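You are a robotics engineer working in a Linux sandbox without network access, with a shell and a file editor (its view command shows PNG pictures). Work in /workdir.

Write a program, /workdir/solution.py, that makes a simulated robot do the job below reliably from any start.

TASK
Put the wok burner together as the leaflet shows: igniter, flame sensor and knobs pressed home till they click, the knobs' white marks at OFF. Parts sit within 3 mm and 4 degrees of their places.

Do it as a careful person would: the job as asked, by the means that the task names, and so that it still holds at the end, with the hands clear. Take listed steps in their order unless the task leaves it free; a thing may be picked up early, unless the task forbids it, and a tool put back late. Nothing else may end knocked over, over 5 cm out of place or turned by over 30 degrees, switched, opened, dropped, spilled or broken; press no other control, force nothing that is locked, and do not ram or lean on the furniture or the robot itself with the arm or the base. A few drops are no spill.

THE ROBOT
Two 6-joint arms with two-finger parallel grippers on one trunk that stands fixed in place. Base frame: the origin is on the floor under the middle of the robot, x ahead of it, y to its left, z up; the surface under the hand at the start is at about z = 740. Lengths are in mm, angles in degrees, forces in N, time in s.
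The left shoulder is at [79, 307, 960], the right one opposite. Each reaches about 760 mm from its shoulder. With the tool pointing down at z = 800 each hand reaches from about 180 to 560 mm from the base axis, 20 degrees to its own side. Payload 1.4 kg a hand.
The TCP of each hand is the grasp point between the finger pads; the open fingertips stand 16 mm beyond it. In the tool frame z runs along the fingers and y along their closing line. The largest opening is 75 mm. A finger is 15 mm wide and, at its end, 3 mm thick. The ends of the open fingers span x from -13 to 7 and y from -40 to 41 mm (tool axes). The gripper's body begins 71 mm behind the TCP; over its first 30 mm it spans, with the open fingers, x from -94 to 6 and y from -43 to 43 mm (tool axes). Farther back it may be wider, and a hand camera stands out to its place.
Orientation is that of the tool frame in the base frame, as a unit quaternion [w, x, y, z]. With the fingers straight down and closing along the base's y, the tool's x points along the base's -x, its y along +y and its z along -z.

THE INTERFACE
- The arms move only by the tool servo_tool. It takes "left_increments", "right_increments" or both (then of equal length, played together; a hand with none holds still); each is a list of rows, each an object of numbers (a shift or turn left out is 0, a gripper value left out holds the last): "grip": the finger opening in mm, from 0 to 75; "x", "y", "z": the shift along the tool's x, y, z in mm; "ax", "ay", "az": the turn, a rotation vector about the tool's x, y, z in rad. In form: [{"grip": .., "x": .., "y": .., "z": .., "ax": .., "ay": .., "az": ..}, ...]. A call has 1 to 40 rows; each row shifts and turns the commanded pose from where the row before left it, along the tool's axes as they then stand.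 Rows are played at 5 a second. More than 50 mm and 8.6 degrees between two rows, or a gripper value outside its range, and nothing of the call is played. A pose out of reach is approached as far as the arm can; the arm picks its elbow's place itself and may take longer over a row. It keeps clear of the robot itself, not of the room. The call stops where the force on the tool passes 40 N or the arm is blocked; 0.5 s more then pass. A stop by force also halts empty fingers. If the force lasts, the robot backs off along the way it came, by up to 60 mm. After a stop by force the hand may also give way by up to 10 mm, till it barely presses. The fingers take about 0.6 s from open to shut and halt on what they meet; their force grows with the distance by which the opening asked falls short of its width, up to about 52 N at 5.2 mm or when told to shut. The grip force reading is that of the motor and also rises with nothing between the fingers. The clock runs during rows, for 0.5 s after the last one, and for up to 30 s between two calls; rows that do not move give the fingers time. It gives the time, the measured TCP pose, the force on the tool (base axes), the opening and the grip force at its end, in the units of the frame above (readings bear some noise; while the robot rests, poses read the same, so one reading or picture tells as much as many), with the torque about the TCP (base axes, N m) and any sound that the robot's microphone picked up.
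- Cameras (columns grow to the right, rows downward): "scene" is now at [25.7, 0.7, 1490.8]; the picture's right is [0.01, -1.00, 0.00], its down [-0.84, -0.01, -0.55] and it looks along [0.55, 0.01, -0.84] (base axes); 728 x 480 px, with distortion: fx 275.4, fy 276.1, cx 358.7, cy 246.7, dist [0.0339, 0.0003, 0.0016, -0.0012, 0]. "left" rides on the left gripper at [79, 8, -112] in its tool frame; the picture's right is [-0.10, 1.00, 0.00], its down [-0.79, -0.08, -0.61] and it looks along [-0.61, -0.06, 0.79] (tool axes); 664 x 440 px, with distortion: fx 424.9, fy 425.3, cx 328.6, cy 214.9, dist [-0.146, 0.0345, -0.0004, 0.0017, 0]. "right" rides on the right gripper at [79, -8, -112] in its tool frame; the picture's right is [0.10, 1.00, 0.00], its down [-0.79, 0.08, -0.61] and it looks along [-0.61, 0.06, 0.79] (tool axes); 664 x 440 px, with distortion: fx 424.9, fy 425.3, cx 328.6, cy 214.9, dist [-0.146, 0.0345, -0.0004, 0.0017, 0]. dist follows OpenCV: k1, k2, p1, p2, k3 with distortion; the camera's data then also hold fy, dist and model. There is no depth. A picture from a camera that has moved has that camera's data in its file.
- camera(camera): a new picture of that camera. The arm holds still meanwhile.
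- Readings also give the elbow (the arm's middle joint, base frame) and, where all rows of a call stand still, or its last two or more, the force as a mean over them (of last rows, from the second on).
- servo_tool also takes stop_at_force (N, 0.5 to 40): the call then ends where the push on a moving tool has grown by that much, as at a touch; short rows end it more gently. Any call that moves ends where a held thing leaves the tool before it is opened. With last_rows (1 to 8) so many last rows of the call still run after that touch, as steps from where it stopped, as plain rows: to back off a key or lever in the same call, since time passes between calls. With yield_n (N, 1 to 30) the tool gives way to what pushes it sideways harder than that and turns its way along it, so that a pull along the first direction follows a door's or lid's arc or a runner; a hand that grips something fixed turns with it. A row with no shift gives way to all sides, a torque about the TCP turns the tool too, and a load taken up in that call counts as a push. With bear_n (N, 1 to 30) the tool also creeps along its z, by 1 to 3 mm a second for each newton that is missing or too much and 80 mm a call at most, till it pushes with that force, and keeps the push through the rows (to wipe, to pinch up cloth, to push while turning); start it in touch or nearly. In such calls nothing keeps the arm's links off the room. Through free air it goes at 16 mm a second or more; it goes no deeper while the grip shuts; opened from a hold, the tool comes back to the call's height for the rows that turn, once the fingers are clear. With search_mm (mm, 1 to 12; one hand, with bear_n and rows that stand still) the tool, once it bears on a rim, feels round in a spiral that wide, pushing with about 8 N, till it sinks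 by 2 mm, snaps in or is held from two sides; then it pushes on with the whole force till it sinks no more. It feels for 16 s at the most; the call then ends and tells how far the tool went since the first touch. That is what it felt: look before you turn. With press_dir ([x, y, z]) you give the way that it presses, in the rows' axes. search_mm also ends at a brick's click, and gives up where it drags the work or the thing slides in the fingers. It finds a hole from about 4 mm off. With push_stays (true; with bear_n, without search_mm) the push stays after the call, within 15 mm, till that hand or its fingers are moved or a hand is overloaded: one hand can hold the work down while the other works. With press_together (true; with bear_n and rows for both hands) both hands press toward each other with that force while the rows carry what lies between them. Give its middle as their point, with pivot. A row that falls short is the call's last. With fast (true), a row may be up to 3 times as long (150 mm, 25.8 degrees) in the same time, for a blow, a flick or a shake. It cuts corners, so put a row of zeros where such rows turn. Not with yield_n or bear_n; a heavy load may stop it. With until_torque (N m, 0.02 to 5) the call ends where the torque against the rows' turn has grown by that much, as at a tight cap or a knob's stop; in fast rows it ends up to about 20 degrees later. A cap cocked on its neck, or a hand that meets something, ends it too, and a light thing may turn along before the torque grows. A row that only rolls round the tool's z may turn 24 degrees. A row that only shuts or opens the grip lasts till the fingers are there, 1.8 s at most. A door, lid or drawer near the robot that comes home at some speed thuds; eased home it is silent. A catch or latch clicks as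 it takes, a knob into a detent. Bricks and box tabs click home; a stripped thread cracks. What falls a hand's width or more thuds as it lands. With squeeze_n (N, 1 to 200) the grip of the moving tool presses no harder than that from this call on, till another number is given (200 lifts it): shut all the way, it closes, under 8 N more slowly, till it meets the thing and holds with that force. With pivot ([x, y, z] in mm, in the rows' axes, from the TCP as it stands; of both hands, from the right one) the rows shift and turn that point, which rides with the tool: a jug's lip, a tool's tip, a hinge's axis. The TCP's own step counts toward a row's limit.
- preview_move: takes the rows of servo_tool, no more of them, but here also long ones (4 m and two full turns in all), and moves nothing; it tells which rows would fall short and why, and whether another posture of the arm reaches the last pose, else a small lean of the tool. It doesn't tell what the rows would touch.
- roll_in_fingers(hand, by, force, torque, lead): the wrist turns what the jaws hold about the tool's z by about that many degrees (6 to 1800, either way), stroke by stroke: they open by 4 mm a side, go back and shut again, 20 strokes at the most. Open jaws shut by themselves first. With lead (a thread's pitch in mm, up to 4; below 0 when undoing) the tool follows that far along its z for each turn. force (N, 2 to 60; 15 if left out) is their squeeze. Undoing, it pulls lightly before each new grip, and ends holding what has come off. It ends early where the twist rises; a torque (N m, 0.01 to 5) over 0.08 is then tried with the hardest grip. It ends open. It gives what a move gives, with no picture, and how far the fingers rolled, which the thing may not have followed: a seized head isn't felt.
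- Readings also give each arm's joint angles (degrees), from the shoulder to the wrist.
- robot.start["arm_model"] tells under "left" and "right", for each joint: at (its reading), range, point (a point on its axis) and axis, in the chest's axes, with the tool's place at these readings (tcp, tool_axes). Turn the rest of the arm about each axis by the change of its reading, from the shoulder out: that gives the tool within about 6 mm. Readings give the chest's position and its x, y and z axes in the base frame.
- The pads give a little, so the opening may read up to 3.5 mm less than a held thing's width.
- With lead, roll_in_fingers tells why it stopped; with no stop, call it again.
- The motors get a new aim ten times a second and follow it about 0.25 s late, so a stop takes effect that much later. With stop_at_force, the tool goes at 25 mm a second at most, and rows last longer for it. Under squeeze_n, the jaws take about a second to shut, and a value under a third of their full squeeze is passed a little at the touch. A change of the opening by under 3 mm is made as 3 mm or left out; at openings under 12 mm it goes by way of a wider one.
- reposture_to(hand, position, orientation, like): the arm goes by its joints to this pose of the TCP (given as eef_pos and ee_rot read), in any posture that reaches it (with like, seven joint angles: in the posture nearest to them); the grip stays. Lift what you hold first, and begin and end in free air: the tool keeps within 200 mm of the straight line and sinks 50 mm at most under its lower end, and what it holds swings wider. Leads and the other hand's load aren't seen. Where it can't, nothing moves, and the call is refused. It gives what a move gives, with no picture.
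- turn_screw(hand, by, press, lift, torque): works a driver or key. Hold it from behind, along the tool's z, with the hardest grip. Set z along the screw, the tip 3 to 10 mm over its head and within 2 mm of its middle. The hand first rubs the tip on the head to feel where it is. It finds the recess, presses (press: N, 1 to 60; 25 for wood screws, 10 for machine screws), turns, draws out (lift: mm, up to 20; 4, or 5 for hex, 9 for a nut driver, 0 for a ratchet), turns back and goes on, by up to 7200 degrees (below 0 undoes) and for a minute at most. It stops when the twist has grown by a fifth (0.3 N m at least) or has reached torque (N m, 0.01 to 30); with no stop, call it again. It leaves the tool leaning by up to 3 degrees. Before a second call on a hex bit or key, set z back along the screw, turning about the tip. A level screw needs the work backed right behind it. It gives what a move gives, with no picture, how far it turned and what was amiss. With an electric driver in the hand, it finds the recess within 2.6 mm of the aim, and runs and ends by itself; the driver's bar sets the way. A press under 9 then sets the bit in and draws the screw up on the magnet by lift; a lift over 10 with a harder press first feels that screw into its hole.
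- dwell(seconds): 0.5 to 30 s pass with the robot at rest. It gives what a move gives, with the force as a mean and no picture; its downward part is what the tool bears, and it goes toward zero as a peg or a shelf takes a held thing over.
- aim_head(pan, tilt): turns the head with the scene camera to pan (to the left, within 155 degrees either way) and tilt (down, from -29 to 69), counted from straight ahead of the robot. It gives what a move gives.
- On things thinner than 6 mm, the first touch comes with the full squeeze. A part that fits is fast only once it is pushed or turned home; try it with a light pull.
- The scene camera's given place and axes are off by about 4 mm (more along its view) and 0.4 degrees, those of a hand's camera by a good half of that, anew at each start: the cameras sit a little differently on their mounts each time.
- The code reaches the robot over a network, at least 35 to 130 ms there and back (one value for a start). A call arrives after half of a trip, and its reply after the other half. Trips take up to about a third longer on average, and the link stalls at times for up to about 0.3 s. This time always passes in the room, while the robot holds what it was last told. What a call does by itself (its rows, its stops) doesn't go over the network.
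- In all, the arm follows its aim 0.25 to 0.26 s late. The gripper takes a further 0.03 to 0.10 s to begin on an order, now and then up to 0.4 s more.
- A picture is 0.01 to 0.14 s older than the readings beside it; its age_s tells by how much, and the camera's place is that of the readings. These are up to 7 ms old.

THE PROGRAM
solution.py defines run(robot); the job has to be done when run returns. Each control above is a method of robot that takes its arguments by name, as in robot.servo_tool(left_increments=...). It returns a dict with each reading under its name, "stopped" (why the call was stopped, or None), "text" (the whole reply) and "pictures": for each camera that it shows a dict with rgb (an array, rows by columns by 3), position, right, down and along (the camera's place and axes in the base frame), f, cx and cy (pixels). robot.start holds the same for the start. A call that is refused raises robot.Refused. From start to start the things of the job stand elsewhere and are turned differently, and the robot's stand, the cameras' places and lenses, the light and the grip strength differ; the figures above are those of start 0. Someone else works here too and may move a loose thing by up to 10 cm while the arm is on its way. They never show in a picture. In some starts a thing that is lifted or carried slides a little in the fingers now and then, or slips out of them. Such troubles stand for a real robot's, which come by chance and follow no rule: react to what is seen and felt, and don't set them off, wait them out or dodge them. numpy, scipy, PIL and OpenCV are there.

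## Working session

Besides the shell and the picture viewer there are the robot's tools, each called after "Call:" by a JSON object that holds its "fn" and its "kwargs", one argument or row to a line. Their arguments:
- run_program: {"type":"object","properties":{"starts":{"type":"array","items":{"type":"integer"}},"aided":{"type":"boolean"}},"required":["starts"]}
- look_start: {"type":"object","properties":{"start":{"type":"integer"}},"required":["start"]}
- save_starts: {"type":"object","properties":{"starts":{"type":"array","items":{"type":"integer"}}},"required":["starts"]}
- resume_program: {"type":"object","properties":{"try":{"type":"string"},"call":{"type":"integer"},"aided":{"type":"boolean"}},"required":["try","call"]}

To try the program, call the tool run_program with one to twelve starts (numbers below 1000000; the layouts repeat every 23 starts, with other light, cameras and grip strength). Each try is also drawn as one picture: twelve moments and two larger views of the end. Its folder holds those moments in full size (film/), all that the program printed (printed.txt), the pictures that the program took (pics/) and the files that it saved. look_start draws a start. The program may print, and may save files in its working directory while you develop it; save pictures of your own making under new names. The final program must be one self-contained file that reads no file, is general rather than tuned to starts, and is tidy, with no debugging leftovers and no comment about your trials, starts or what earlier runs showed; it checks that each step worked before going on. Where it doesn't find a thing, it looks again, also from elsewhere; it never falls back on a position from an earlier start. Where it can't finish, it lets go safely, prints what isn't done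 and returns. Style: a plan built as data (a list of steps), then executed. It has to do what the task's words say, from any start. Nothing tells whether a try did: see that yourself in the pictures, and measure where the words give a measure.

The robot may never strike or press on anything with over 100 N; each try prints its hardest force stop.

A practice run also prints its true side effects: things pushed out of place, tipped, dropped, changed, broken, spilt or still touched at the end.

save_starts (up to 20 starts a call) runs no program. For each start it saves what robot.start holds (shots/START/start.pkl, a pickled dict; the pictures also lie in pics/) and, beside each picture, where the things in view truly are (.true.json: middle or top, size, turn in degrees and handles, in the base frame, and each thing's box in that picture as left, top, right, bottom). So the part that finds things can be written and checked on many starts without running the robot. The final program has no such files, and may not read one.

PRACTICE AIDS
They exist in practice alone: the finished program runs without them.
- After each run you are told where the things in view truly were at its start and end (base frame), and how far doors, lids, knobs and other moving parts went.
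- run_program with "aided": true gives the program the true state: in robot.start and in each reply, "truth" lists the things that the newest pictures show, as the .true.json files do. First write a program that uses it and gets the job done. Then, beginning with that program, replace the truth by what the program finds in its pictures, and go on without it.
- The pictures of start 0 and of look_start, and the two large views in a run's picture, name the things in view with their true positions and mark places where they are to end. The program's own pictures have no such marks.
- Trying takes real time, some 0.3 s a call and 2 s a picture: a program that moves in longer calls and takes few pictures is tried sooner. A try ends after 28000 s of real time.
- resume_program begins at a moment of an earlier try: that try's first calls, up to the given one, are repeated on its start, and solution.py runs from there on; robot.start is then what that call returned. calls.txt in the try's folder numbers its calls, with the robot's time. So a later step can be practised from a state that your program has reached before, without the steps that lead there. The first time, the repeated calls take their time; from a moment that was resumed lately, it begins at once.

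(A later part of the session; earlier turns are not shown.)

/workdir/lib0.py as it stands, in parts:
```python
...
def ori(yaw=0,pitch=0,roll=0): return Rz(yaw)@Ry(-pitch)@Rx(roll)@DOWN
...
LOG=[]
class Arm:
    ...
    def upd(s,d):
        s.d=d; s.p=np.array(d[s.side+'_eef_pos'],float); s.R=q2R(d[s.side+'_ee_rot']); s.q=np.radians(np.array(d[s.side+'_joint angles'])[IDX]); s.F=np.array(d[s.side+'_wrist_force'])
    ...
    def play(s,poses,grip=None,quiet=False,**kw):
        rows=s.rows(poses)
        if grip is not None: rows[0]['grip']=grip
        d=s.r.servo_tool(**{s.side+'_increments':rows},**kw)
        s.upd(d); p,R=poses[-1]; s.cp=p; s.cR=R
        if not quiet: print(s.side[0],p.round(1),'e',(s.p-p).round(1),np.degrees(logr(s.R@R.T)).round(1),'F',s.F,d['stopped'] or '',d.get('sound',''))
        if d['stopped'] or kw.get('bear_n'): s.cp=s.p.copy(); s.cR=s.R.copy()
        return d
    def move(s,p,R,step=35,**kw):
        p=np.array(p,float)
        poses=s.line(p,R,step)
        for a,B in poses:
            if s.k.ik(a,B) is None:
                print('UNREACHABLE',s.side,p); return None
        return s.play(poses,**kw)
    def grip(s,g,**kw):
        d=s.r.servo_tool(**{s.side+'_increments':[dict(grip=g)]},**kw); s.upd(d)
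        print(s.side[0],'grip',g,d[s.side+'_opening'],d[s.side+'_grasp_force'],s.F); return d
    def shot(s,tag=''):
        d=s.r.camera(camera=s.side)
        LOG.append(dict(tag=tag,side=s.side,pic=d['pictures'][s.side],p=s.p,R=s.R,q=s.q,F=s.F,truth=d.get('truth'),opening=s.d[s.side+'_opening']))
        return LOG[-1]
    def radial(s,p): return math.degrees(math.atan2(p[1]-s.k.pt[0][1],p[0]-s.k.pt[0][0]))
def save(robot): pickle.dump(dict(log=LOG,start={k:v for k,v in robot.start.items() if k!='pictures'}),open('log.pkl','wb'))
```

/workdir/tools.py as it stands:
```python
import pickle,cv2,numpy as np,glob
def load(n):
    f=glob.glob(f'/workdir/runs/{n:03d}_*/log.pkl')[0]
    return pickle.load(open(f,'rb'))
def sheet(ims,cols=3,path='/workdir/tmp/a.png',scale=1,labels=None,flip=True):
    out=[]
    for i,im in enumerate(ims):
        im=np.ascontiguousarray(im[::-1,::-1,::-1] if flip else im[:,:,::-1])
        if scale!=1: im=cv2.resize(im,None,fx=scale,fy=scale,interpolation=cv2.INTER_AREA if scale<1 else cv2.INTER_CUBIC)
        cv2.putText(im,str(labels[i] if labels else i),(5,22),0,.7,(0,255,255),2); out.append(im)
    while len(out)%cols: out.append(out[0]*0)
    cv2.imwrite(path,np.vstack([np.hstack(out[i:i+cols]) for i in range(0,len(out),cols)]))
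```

View /workdir/tmp/a.png

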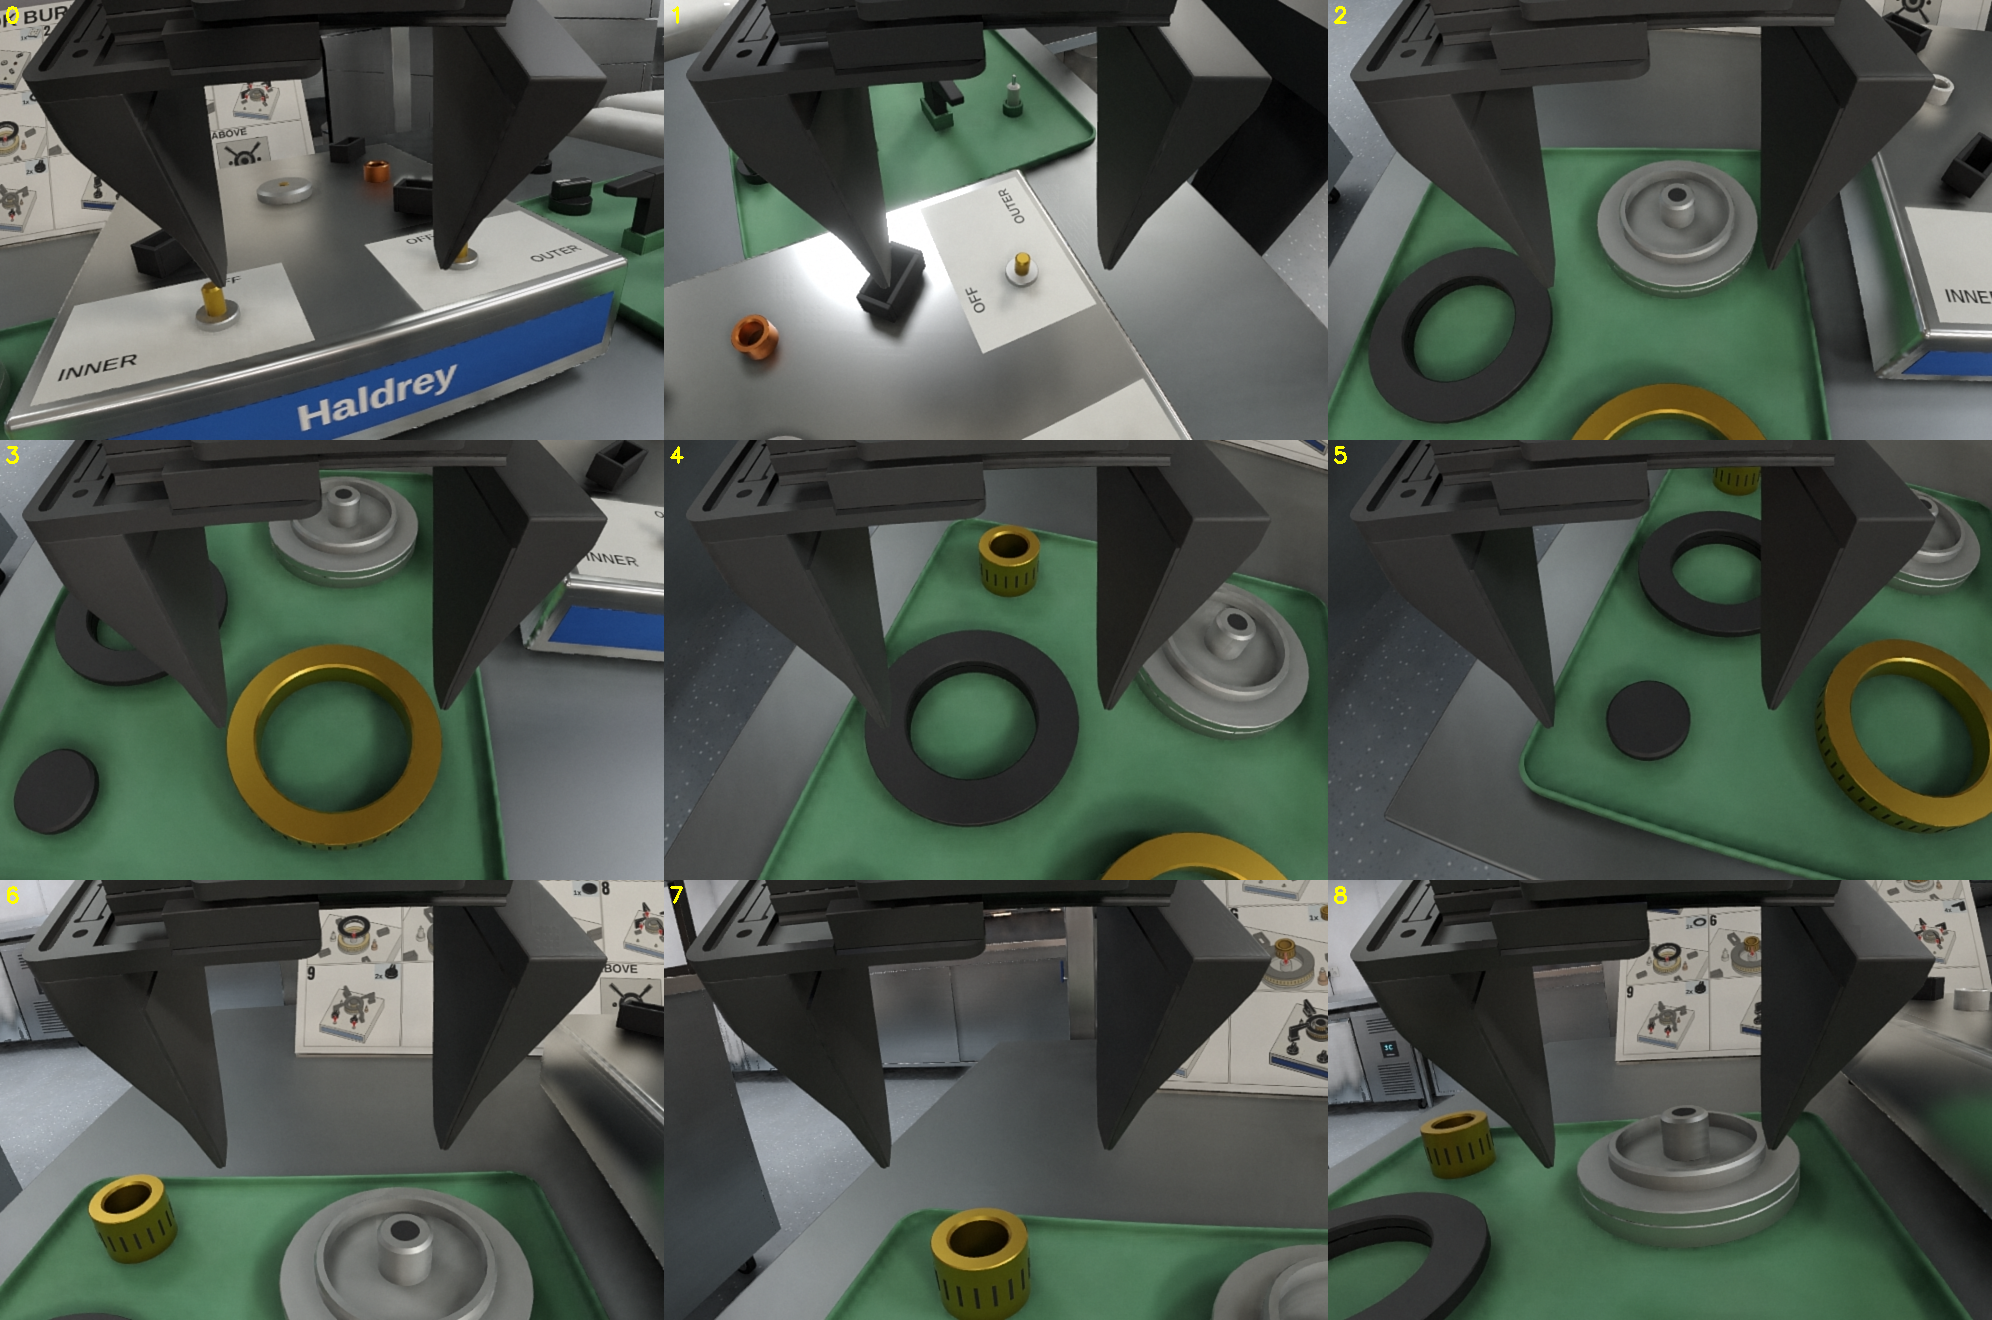

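```bash
cd /workdir && cat > e1.py <<'EOF'
def tb(robot,A):
    l=A.shot()
    print('   truth',[(t['centre'],t['yaw'],t['tilt']) for t in l['truth'] if t['name']=='wok burner base'])
def run(robot):
    L=Arm(robot,'left');Rr=Arm(robot,'right')
    L.move([400,200,960],ori(-10,0))
    R=ori(-48,25)
    P=np.array([565.5,226.7,0])+[-3,-5,0]
    L.move(P+[0,0,870],R,grip=50); tb(robot,L)
    L.move(P+[0,0,845],R); tb(robot,L)
    d=L.move(P+[0,0,815],R,step=3,stop_at_force=6); print(L.p); tb(robot,L)
    L.move(L.p+[0,0,3],R)
    L.grip(0); tb(robot,L)
    for i in range(8):
        d=L.move(L.cp+[-12,0,0],R,step=4); tb(robot,L)
        if d['stopped']: print(d['text']); break
    L.grip(60)
    L.move(L.p+[0,0,60],R); tb(robot,L)
    save(robot)
EOF
cat lib0.py e1.py > solution.py
```

```text
(no output)
```

Call:
{"fn": "run_program", "kwargs": {
  "starts": [20],
  "aided": true
}}

```text
start 20: the program ran to its end; ended at 22 s after 29 calls; force stops 0; side effects: none; picture: runs/007_start20/film.png
truly, at the start (base frame, mm): wok burner base middle [606.0, 150.0, 783.0], turned -93.0 degrees; burner body middle [572.0, 395.0, 762.0], turned -90.0 degrees; outer crown middle [412.0, 395.0, 752.0], turned -90.0 degrees; outer cap ring middle [493.0, 518.0, 750.0], turned -90.0 degrees; inner crown middle [603.0, 530.0, 758.0], turned -90.0 degrees; inner cap middle [378.0, 530.0, 751.0], turned -90.0 degrees; pan support middle [460.0, -98.0, 777.0], turned -90.0 degrees; pan support middle [460.0, -218.0, 777.0], turned -90.0 degrees; pan support middle [535.0, -98.0, 777.0], turned -90.0 degrees; pan support middle [535.0, -218.0, 777.0], turned -90.0 degrees; igniter pin middle [390.0, -95.0, 765.0], turned -90.0 degrees; flame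 sensor middle [390.0, -195.0, 765.0], turned -90.0 degrees; gas knob middle [627.0, -132.0, 759.0], turned -12.0 degrees; gas knob middle [754.0, -211.0, 755.0], turned 7.0 degrees; burner parts tray middle [495.0, -155.0, 750.0], turned -90.0 degrees; burner parts tray middle [487.0, 450.0, 745.0], turned -90.0 degrees
truly, at the end (base frame, mm): wok burner base middle [606.0, 150.0, 783.0], turned -93.0 degrees; burner body middle [572.0, 395.0, 762.0], turned -90.0 degrees; outer crown middle [412.0, 395.0, 752.0], turned -90.0 degrees; outer cap ring middle [493.0, 518.0, 750.0], turned -90.0 degrees; inner crown middle [603.0, 530.0, 758.0], turned -90.0 degrees; pan support middle [460.0, -98.0, 777.0], turned -90.0 degrees; pan support middle [460.0, -218.0, 777.0], turned -90.0 degrees; pan support middle [535.0, -98.0, 777.0], turned -90.0 degrees; pan support middle [535.0, -218.0, 777.0], turned -90.0 degrees; igniter pin middle [390.0, -95.0, 765.0], turned -90.0 degrees; flame sensor middle [390.0, -195.0, 765.0], turned -90.0 degrees; gas knob middle [627.0, -132.0, 759.0], turned -12.0 degrees; gas knob middle [754.0, -211.0, 755.0], turned 7.0 degrees; burner parts tray middle [487.0, 450.0, 745.0], turned -90.0 degrees; burner parts tray middle [495.0, -155.0, 750.0], turned -90.0 degrees
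l [400. 200. 960.] e [-3.1 -1.8 -1.5] [0.  0.1 0.1] F [ 3.  -1.4  1. ]  
l [562.5 221.7 870. ] e [-0.6 -0.9  0. ] [ 0.3  0.2 -0.1] F [-0.7 -0.6  1.4]  
   truth [([606.0, 150.0, 783.0], -93.0, 0)]
l [562.5 221.7 845. ] e [ 2.6 -0.7  1.4] [ 0.2  0.1 -0.1] F [1.7 0.6 2.6]  
   truth [([606.0, 150.0, 783.0], -93.0, 0)]
l [562.5 221.7 815. ] e [ 1.8 -1.3 31. ] [ 0.3  0.1 -0.1] F [-1.  -0.4  0.5] stopped in row 2 (left hand): the force on the tool changed by as much as was asked; the commanded pose now lies on the row's line, as far along as the tool got 
[564.3 220.4 846. ]
   truth [([606.0, 150.0, 783.0], -93.0, 0)]
l [564.3 220.4 849. ] e [-0.9  0.3 -2.7] [ 0.   0.2 -0.1] F [ 2.2 -0.3 -0.9]  
l grip 0 0.0 40.4 [ 2.   0.  -1.2]
   truth [([606.0, 150.0, 783.0], -93.0, 0)]
l [552.3 220.4 849. ] e [-2.   0.9 -2.2] [ 0.   0.2 -0.1] F [ 7.8 -0.2 -0.8]  
   truth [([606.0, 150.0, 783.0], -93.0, 0)]
l [540.3 220.4 849. ] e [-2.2  1.9 -2.2] [-0.1  0.3 -0. ] F [ 2.9  0.5 -0.1]  
   truth [([606.0, 150.0, 783.0], -93.0, 0)]
l [528.3 220.4 849. ] e [-1.4  1.4 -2.4] [-0.1  0.3 -0.1] F [ 2.3 -0.8 -1.1]  
   truth [([606.0, 150.0, 783.0], -93.0, 0)]
l [516.3 220.4 849. ] e [-2.4  1.9 -1.8] [-0.1  0.3 -0.1] F [ 2.7  0.4 -0.3]  
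   truth [([606.0, 150.0, 783.0], -93.0, 0)]
l [504.3 220.4 849. ] e [-2.7  0.7 -2. ] [-0.2  0.3 -0.2] F [ 2.8 -1.5 -0.4]  
   truth [([606.0, 150.0, 783.0], -93.0, 0)]
l [492.3 220.4 849. ] e [-2.4  1.6 -1.4] [-0.3  0.2 -0.1] F [ 5.1 -0.4  0.3]  
   truth [([606.0, 150.0, 783.0], -93.0, 0)]
l [480.3 220.4 849. ] e [-2.9  0.4 -2.4] [-0.4  0.3 -0.1] F [ 2.5  0.8 -0.2]  
   truth [([606.0, 150.0, 783.0], -93.0, 0)]
l [468.3 220.4 849. ] e [-2.   0.5 -2.1] [-0.3  0.4 -0.1] F [ 4.4  0.4 -0.6]  
   truth [([606.0, 150.0, 783.0], -93.0, 0)]
l grip 60 59.9 0.1 [ 0.6  0.  -0.7]
l [466.  220.8 906.3] e [-2.   0.9 -3.9] [-0.4  0.2 -0.1] F [ 0.3 -0.5 -0.9]  
   truth [([606.0, 150.0, 783.0], -93.0, 0)]
```

```bash
cd /workdir && cat > e1.py <<'EOF'
def tb(robot,A):
    l=A.shot()
    print('   truth',[(t['centre'],t['yaw'],t['tilt']) for t in l['truth'] if t['name']=='wok burner base'])
def run(robot):
    L=Arm(robot,'left');Rr=Arm(robot,'right')
    L.move([400,200,960],ori(-10,0))
    R=ori(-48,25)
    P=np.array([565.5,226.7,0])+[-3,-5,0]
    L.move(P+[0,0,870],R,grip=50)
    for z in (845,838,832,826,820,814):
        L.move(P+[0,0,z],R)
        if L.p[2]-z>7: break
    tb(robot,L)
    L.move(np.r_[P[:2],L.p[2]+2],R)
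    L.grip(0); tb(robot,L)
    for i in range(8):
        d=L.move(L.cp+[-12,0,0],R,step=4); tb(robot,L)
        if d['stopped']: print(d['text']); break
    L.grip(60)
    L.move(L.p+[0,0,60],R); tb(robot,L)
    save(robot)
EOF
cat lib0.py e1.py > solution.py
```

```text
(no output)
```

Call:
{"fn": "run_program", "kwargs": {
  "starts": [20],
  "aided": true
}}

```text
start 20: the program ran to its end; ended at 21 s after 26 calls; force stops 0; side effects: none; picture: runs/008_start20/film.png
truly, at the start (base frame, mm): wok burner base middle [606.0, 150.0, 783.0], turned -93.0 degrees; burner body middle [572.0, 395.0, 762.0], turned -90.0 degrees; outer crown middle [412.0, 395.0, 752.0], turned -90.0 degrees; outer cap ring middle [493.0, 518.0, 750.0], turned -90.0 degrees; inner crown middle [603.0, 530.0, 758.0], turned -90.0 degrees; inner cap middle [378.0, 530.0, 751.0], turned -90.0 degrees; pan support middle [460.0, -98.0, 777.0], turned -90.0 degrees; pan support middle [460.0, -218.0, 777.0], turned -90.0 degrees; pan support middle [535.0, -98.0, 777.0], turned -90.0 degrees; pan support middle [535.0, -218.0, 777.0], turned -90.0 degrees; igniter pin middle [390.0, -95.0, 765.0], turned -90.0 degrees; flame sensor middle [390.0, -195.0, 765.0], turned -90.0 degrees; gas knob middle [627.0, -132.0, 759.0], turned -12.0 degrees; gas knob middle [754.0, -211.0, 755.0], turned 7.0 degrees; burner parts tray middle [495.0, -155.0, 750.0], turned -90.0 degrees; burner parts tray middle [487.0, 450.0, 745.0], turned -90.0 degrees
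truly, at the end (base frame, mm): wok burner base middle [604.0, 151.0, 783.0], turned -93.0 degrees; burner body middle [572.0, 395.0, 762.0], turned -90.0 degrees; outer crown middle [412.0, 395.0, 752.0], turned -90.0 degrees; outer cap ring middle [493.0, 518.0, 750.0], turned -90.0 degrees; inner crown middle [603.0, 530.0, 758.0], turned -90.0 degrees; pan support middle [460.0, -98.0, 777.0], turned -90.0 degrees; pan support middle [460.0, -218.0, 777.0], turned -90.0 degrees; pan support middle [535.0, -98.0, 777.0], turned -90.0 degrees; pan support middle [535.0, -218.0, 777.0], turned -90.0 degrees; igniter pin middle [390.0, -95.0, 765.0], turned -90.0 degrees; flame sensor middle [390.0, -195.0, 765.0], turned -90.0 degrees; gas knob middle [627.0, -132.0, 759.0], turned -12.0 degrees; gas knob middle [754.0, -211.0, 755.0], turned 7.0 degrees; burner parts tray middle [487.0, 450.0, 745.0], turned -90.0 degrees; wok burner leaflet middle [933.0, 264.0, 873.0], turned -97.0 degrees; burner parts tray middle [495.0, -155.0, 750.0], turned -90.0 degrees

l [562.5 221.7 845. ] e [ 1.8 -1.   1.8] [ 0.2 -0.1 -0. ] F [-1.6  0.2  0.4]  
l [562.5 221.7 838. ] e [ 1.9 -1.3  2.4] [ 0.2 -0.3 -0.1] F [ 2.2 -0.3  1.8]  
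l [562.5 221.7 832. ] e [ 1.1 -0.6  3.1] [ 0.1 -0.1  0. ] F [ 1.6 -1.2  1.1]  
l [562.5 221.7 826. ] e [ 1.2 -0.7  2.6] [ 0.1 -0.2  0.1] F [-0.7  0.4  0.1]  
l [562.5 221.7 820. ] e [ 1.3 -0.8  8.8] [ 0.  -0.6 -0. ] F [4.7 0.4 4.9]  
   truth [([606.0, 150.0, 783.0], -93.0, 0)]
l [562.5 221.7 830.8] e [-0.9 -0.6 -0.4] [0.2 0.2 0. ] F [-2.1 -0.3 -0.3]  
l grip 0 18.9 53.5 [ 0.3  0.  -0.1]
   truth [([606.0, 150.0, 783.0], -93.0, 0)]
l [550.5 221.7 830.8] e [15.1  2.6  0.6] [-0.6 -2.7  1.5] F [ 7.5  0.4 -1. ]  
   truth [([606.0, 150.0, 783.0], -93.0, 0)]
l [538.5 221.7 830.8] e [25.3  2.3  0.5] [-1.  -4.9  1.5] F [ 9.7  0.6 -0.1]  
   truth [([606.0, 150.0, 783.0], -93.0, 0)]
l [526.5 221.7 830.8] e [35.9  2.6  0.3] [-1.1 -7.2  1.4] F [11.5  0.  -0.1]  
   truth [([606.0, 150.0, 783.0], -93.0, 0)]
l [514.5 221.7 830.8] e [46.9  2.5  0.7] [-1.1 -9.7  1.2] F [15.   0.3 -2.1]  
   truth [([606.0, 150.0, 783.0], -93.0, 0)]
l [502.5 221.7 830.8] e [56.7  2.4  1.5] [ -0.8 -11.7   1. ] F [19.7  0.4 -2.7]  
   truth [([605.0, 151.0, 783.0], -93.0, 0)]
l [490.5 221.7 830.8] e [ 4.6 -0.3  0.7] [ 0.6 -1.1  0.1] F [ 0.1 -0.8  0.4] stopped in row 3 (left hand): the held thing left the tool; the commanded pose is now the measured one 
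   truth [([604.0, 151.0, 783.0], -93.0, 0)]
time_s: 18.2
left_eef_pos: [495.1, 221.4, 831.5]
left_ee_rot: [0.204, 0.398, 0.891, -0.079]
left_wrist_force: [0.1, -0.8, 0.4]
left_wrist_torque: [0.04, -0.06, -0.01]
left_opening: 0.0
left_grasp_force: 40.4
left_joint angles: [8.0, 33.0, 0.0, 97.1, 29.4, 75.0, -37.4]
left_elbow: [221.9, 277.2, 1181.1]
right_eef_pos: [279.4, -443.9, 990.8]
right_ee_rot: [0.001, 0.001, 1.0, -0.006]
right_wrist_force: [-0.8, 0.0, -0.4]
right_wrist_torque: [0.01, 0.01, 0.0]
right_opening: 75.1
right_grasp_force: 0.1
right_joint angles: [-28.4, 5.7, 0.0, 96.1, 77.8, 90.6, -28.3]
right_elbow: [101.0, -322.0, 1223.0]
left joints allow a turn about the tool's z of: [80.0, -160.0]
chest position: [-0.0, 0.0, 959.9]
chest axes: [[1.0, 0.0, 0.0], [0.0, 1.0, 0.0], [0.0, 0.0, 1.0]]
head pan, tilt: [27.7, 58.7]
stopped in row 3 (left hand): the held thing left the tool; the commanded pose is now the measured one
l grip 60 59.6 0.2 [ 1.7  3.2 -0.4]
l [516.6 238.2 897.7] e [-0.6  0.   2.2] [ 0.1 -0.2 -0.1] F [-3.3 -0.2 -0.7]  
   truth [([604.0, 151.0, 783.0], -93.0, 0)]
```

```bash
cd /workdir
python3 - <<'EOF'
s=open('/workdir/lib0.py').read()
s=s.replace("s.upd(d); p,R=poses[-1]; s.cp=p; s.cR=R","s.upd(d); p,R=poses[-1]; s.cp=p; s.cR=R; MOV.append(dict(side=s.side,cp=p,cR=R,q=s.q,p=s.p,R=s.R,F=s.F,T=d[s.side+'_wrist_torque'],stopped=d['stopped']))")
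s=s.replace("LOG=[]","LOG=[];MOV=[]").replace("dict(log=LOG,","dict(log=LOG,mov=MOV,")
open('/workdir/lib0.py','w').write(s)
EOF
cat > e1.py <<'EOF'
def run(robot):
    L=Arm(robot,'left');Rr=Arm(robot,'right')
    L.move([330,330,960],ori(-10,0))
    L.move([400,250,930],ori(-10,0))
    L.move([700,150,900],ori(-14,56))
    for g in (75,50,25,0):
        L.grip(g); L.shot('fingL')
    L.move([400,250,930],ori(-10,0))
    L.move([300,130,930],ori(-90,30))
    Rr.move([330,-330,960],ori(0,0))
    Rr.move([330,-110,880],ori(0,0)); L.grip(75); L.shot('other')
    Rr.move([330,-110,880],ori(90,0));L.shot('other')
    Rr.move([330,-110,880],ori(45,0)); Rr.grip(0);L.shot('other');
    Rr.move([330,-110,880],ori(0,0));L.shot('other')
    L.move([300,250,930],ori(-50,10))
    Rr.move([380,-250,900],ori(0,0))
    Rr.move([680,-100,900],ori(18,56))
    for g in (0,25,50,75):
        Rr.grip(g); Rr.shot('fingR')
    Rr.move([450,-250,900],ori(0,10))
    for p,yaw,pt in (([400,-300,900],0,0),([390,-245,815],0,0),([390,-345,815],0,0),([370,-300,810],0,35),([460,-270,850],90,0),([460,-380,850],90,0),([460,-300,850],-90,0),([500,-330,850],0,0),([440,-300,850],0,30),([470,-300,850],45,20),
        ([520,-330,900],0,15),([620,-230,830],8,28),([660,-280,820],0,42),([570,-230,830],0,20),([520,-100,900],20,20),([560,-40,900],25,35),([470,-20,900],40,10)):
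        if Rr.move(p,ori(yaw,pt)): Rr.shot('rtray')
    save(robot)
EOF
cat lib0.py e1.py > solution.py
```

```text
(no output)
```

Call:
{"fn": "run_program", "kwargs": {
  "starts": [13],
  "aided": true
}}

```text
start 13: the program ran to its end; ended at 74 s after 70 calls; force stops 0; side effects: none; picture: runs/009_start13/film.png
truly, at the start (base frame, mm): wok burner base middle [595.0, 7.0, 783.0], turned -89.0 degrees; burner body middle [542.0, 242.0, 762.0], turned -96.0 degrees; outer crown middle [383.0, 258.0, 752.0], turned -96.0 degrees; outer cap ring middle [474.0, 373.0, 750.0], turned -96.0 degrees; inner crown middle [585.0, 374.0, 758.0], turned -96.0 degrees; inner cap middle [361.0, 396.0, 751.0], turned -96.0 degrees; pan support middle [410.0, -248.0, 777.0], turned -90.0 degrees; pan support middle [410.0, -368.0, 777.0], turned -90.0 degrees; pan support middle [485.0, -248.0, 777.0], turned -90.0 degrees; pan support middle [485.0, -368.0, 777.0], turned -90.0 degrees; igniter pin middle [340.0, -245.0, 765.0], turned -90.0 degrees; flame sensor middle [340.0, -345.0, 765.0], turned -90.0 degrees; gas knob middle [580.0, -232.0, 759.0], turned -89.0 degrees; gas knob middle [581.0, -376.0, 759.0], turned 51.0 degrees; burner parts tray middle [445.0, -305.0, 750.0], turned -90.0 degrees; burner parts tray middle [463.0, 306.0, 745.0], turned -96.0 degrees
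truly, at the end (base frame, mm): wok burner base middle [595.0, 7.0, 783.0], turned -89.0 degrees; burner body middle [542.0, 242.0, 762.0], turned -96.0 degrees; outer crown middle [383.0, 258.0, 752.0], turned -96.0 degrees; outer cap ring middle [474.0, 373.0, 750.0], turned -96.0 degrees; inner crown middle [585.0, 374.0, 758.0], turned -96.0 degrees; inner cap middle [361.0, 396.0, 751.0], turned -96.0 degrees; pan support middle [410.0, -248.0, 777.0], turned -90.0 degrees; pan support middle [410.0, -368.0, 777.0], turned -90.0 degrees; pan support middle [485.0, -248.0, 777.0], turned -90.0 degrees; pan support middle [485.0, -368.0, 777.0], turned -90.0 degrees; igniter pin middle [340.0, -245.0, 765.0], turned -90.0 degrees; flame sensor middle [340.0, -345.0, 765.0], turned -90.0 degrees; gas knob middle [563.0, -307.0, 759.0], turned -93.0 degrees; gas knob middle [581.0, -376.0, 759.0], turned 51.0 degrees; burner parts tray middle [463.0, 306.0, 745.0], turned -96.0 degrees; burner parts tray middle [445.0, -305.0, 750.0], turned -90.0 degrees
.9 0.1 [-3.   1.1 -0.3]
l grip 50 49.9 0.1 [-1.7  0.8  0.2]
l grip 25 25.0 0.1 [-0.2  0.1  1.2]
l grip 0 0.0 41.6 [0.  0.4 1.4]
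l [400. 250. 930.] e [-2.4  0.1 -1.8] [ 0.1 -0.1 -0.1] F [-3.7  1.2 -1.5]  
l [300. 130. 930.] e [-0.8  1.3 -0.7] [0.2 0.1 0.5] F [-1.4 -0.1 -0.2]  
r [ 330. -330.  960.] e [ 3.4 -1.3  1.4] [ 0.1  0.2 -0.3] F [ 2.9 -0.5  1.6]  
r [ 330. -110.  880.] e [ 3.2  0.3 -1.2] [ 0.5  0.1 -0.1] F [-3.1 -3.1 -0.4]  
l grip 75 74.9 0.0 [ 0.8 -0.2 -0.4]
r [ 330. -110.  880.] e [ 1.3  0.6 -0.5] [-0.2  0.2 -0.2] F [ 1.   0.9 -1.4]  
r [ 330. -110.  880.] e [-0.2  0.1  1.4] [ 0.2 -0.2  0.4] F [-1.1  0.  -0.3]  
r grip 0 0.0 41.6 [-0.1  0.1  0.3]
r [ 330. -110.  880.] e [ 0.4  1.1 -1.1] [-0.3  0.2  0.3] F [1.2 1.  0.2]  
l [300. 250. 930.] e [ 0.3  0.8 -0.6] [-0.1 -0.1 -0.1] F [1.  0.5 0.2]  
r [ 380. -250.  900.] e [ 1.2 -1.5 -0.8] [-0.2 -0.6 -0.1] F [-3.5  0.  -0.4]  
r [ 680. -100.  900.] e [-0.1 -1.2  1.8] [-0.1  0.2 -0.2] F [-3.  -1.5 -0.6]  
r grip 0 0.0 41.3 [-0.8 -0.7  0.8]
r grip 25 25.0 0.1 [-0.6 -0.5 -0.3]
r grip 50 49.9 0.2 [-2.1 -1.2 -0.1]
r grip 75 74.9 0.0 [8.1 1.4 0. ]
r [ 450. -250.  900.] e [-1.1  1.5 -1.3] [-0.  -0.1  0.2] F [5.3 1.2 0.2]  
r [ 400. -300.  900.] e [ 0.2  1.8 -0.2] [-0.1  0.  -0.2] F [-3.   0.3 -0.8]  
r [ 390. -245.  815.] e [-1.  -2.2  3.4] [ 0.1 -0.3 -0.2] F [-0.9  0.2  1.2]  
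r [ 390. -345.  815.] e [-3.8  0.4  0.1] [-0.1  0.  -0.3] F [-1.7  1.   0.5]  
r [ 370. -300.  810.] e [-0.2  0.5  0.8] [-0.1  0.2 -0.1] F [ 3.3 -0.3 -1. ]  
r [ 460. -270.  850.] e [ 0.1 -1.3  0.9] [ 0.2 -0.3 -0.2] F [ 4.5  0.  -0.8]  
r [ 460. -380.  850.] e [1.7 0.8 2.7] [-0.1 -0.2 -0.2] F [0.1 0.2 0. ]  
r [ 460. -300.  850.] e [-0.3 -1.1 -0.8] [ 0.   0.  -0.2] F [ 5.5 -1.2  0. ]  
r [ 500. -330.  850.] e [ 0.2 -0.8  3.3] [-0.1 -0.3 -0.2] F [-5.8 -0.4 -0.6]  
r [ 440. -300.  850.] e [ 0.6 -0.1  0.8] [-0.1  0.2 -0.1] F [ 6.3 -1.2 -1.1]  
r [ 470. -300.  850.] e [-1.6 -1.   1.2] [-0.1 -0.1 -0.4] F [-2.1 -0.1 -0.1]  
r [ 520. -330.  900.] e [-1.5  3.   1.4] [0.3 0.1 0. ] F [-7.2  0.5 -2.1]  
r [ 620. -230.  830.] e [-0.5 -1.4  2.4] [0.1 0.  0.1] F [-9.7 -1.4  0.1]  
r [ 660. -280.  820.] e [-1.   2.4 -5.6] [0.2 0.3 0.2] F [ 4.7  0.6 -0.2]  
r [ 570. -230.  830.] e [-0.7  0.5 -6.9] [0.1 0.7 0.1] F [-6.4 -1.  -1.9]  
r [ 520. -100.  900.] e [ 0.5 -1.8 -2.9] [ 0.2 -0.1 -0.3] F [7.1 3.9 1.4]  
r [560. -40. 900.] e [0.3 0.4 2.3] [ 0.2 -0.  -0.2] F [-8.4 -5.2 -1. ]  
r [470. -20. 900.] e [ 1.7 -1.7  3.2] [ 0.1 -0.3 -0.3] F [-8.6 -5.5 -1.4]
```

```bash
cd /workdir && python3 -c "
from tools import *
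L=load(9)['log']
print(len(L),[l['tag'] for l in L])
sheet([l['pic']['rgb'] for l in [L[i] for i in (0,3,4,5,6,7)]],3)
sheet([l['pic']['rgb'] for l in [L[i] for i in (12,13,15,16,18,20,21,23,24)]],3,path='tmp/b.png')
"
```

```text
29 ['fingL', 'fingL', 'fingL', 'fingL', 'other', 'other', 'other', 'other', 'fingR', 'fingR', 'fingR', 'fingR', 'rtray', 'rtray', 'rtray', 'rtray', 'rtray', 'rtray', 'rtray', 'rtray', 'rtray', 'rtray', 'rtray', 'rtray', 'rtray', 'rtray', 'rtray', 'rtray', 'rtray']
```

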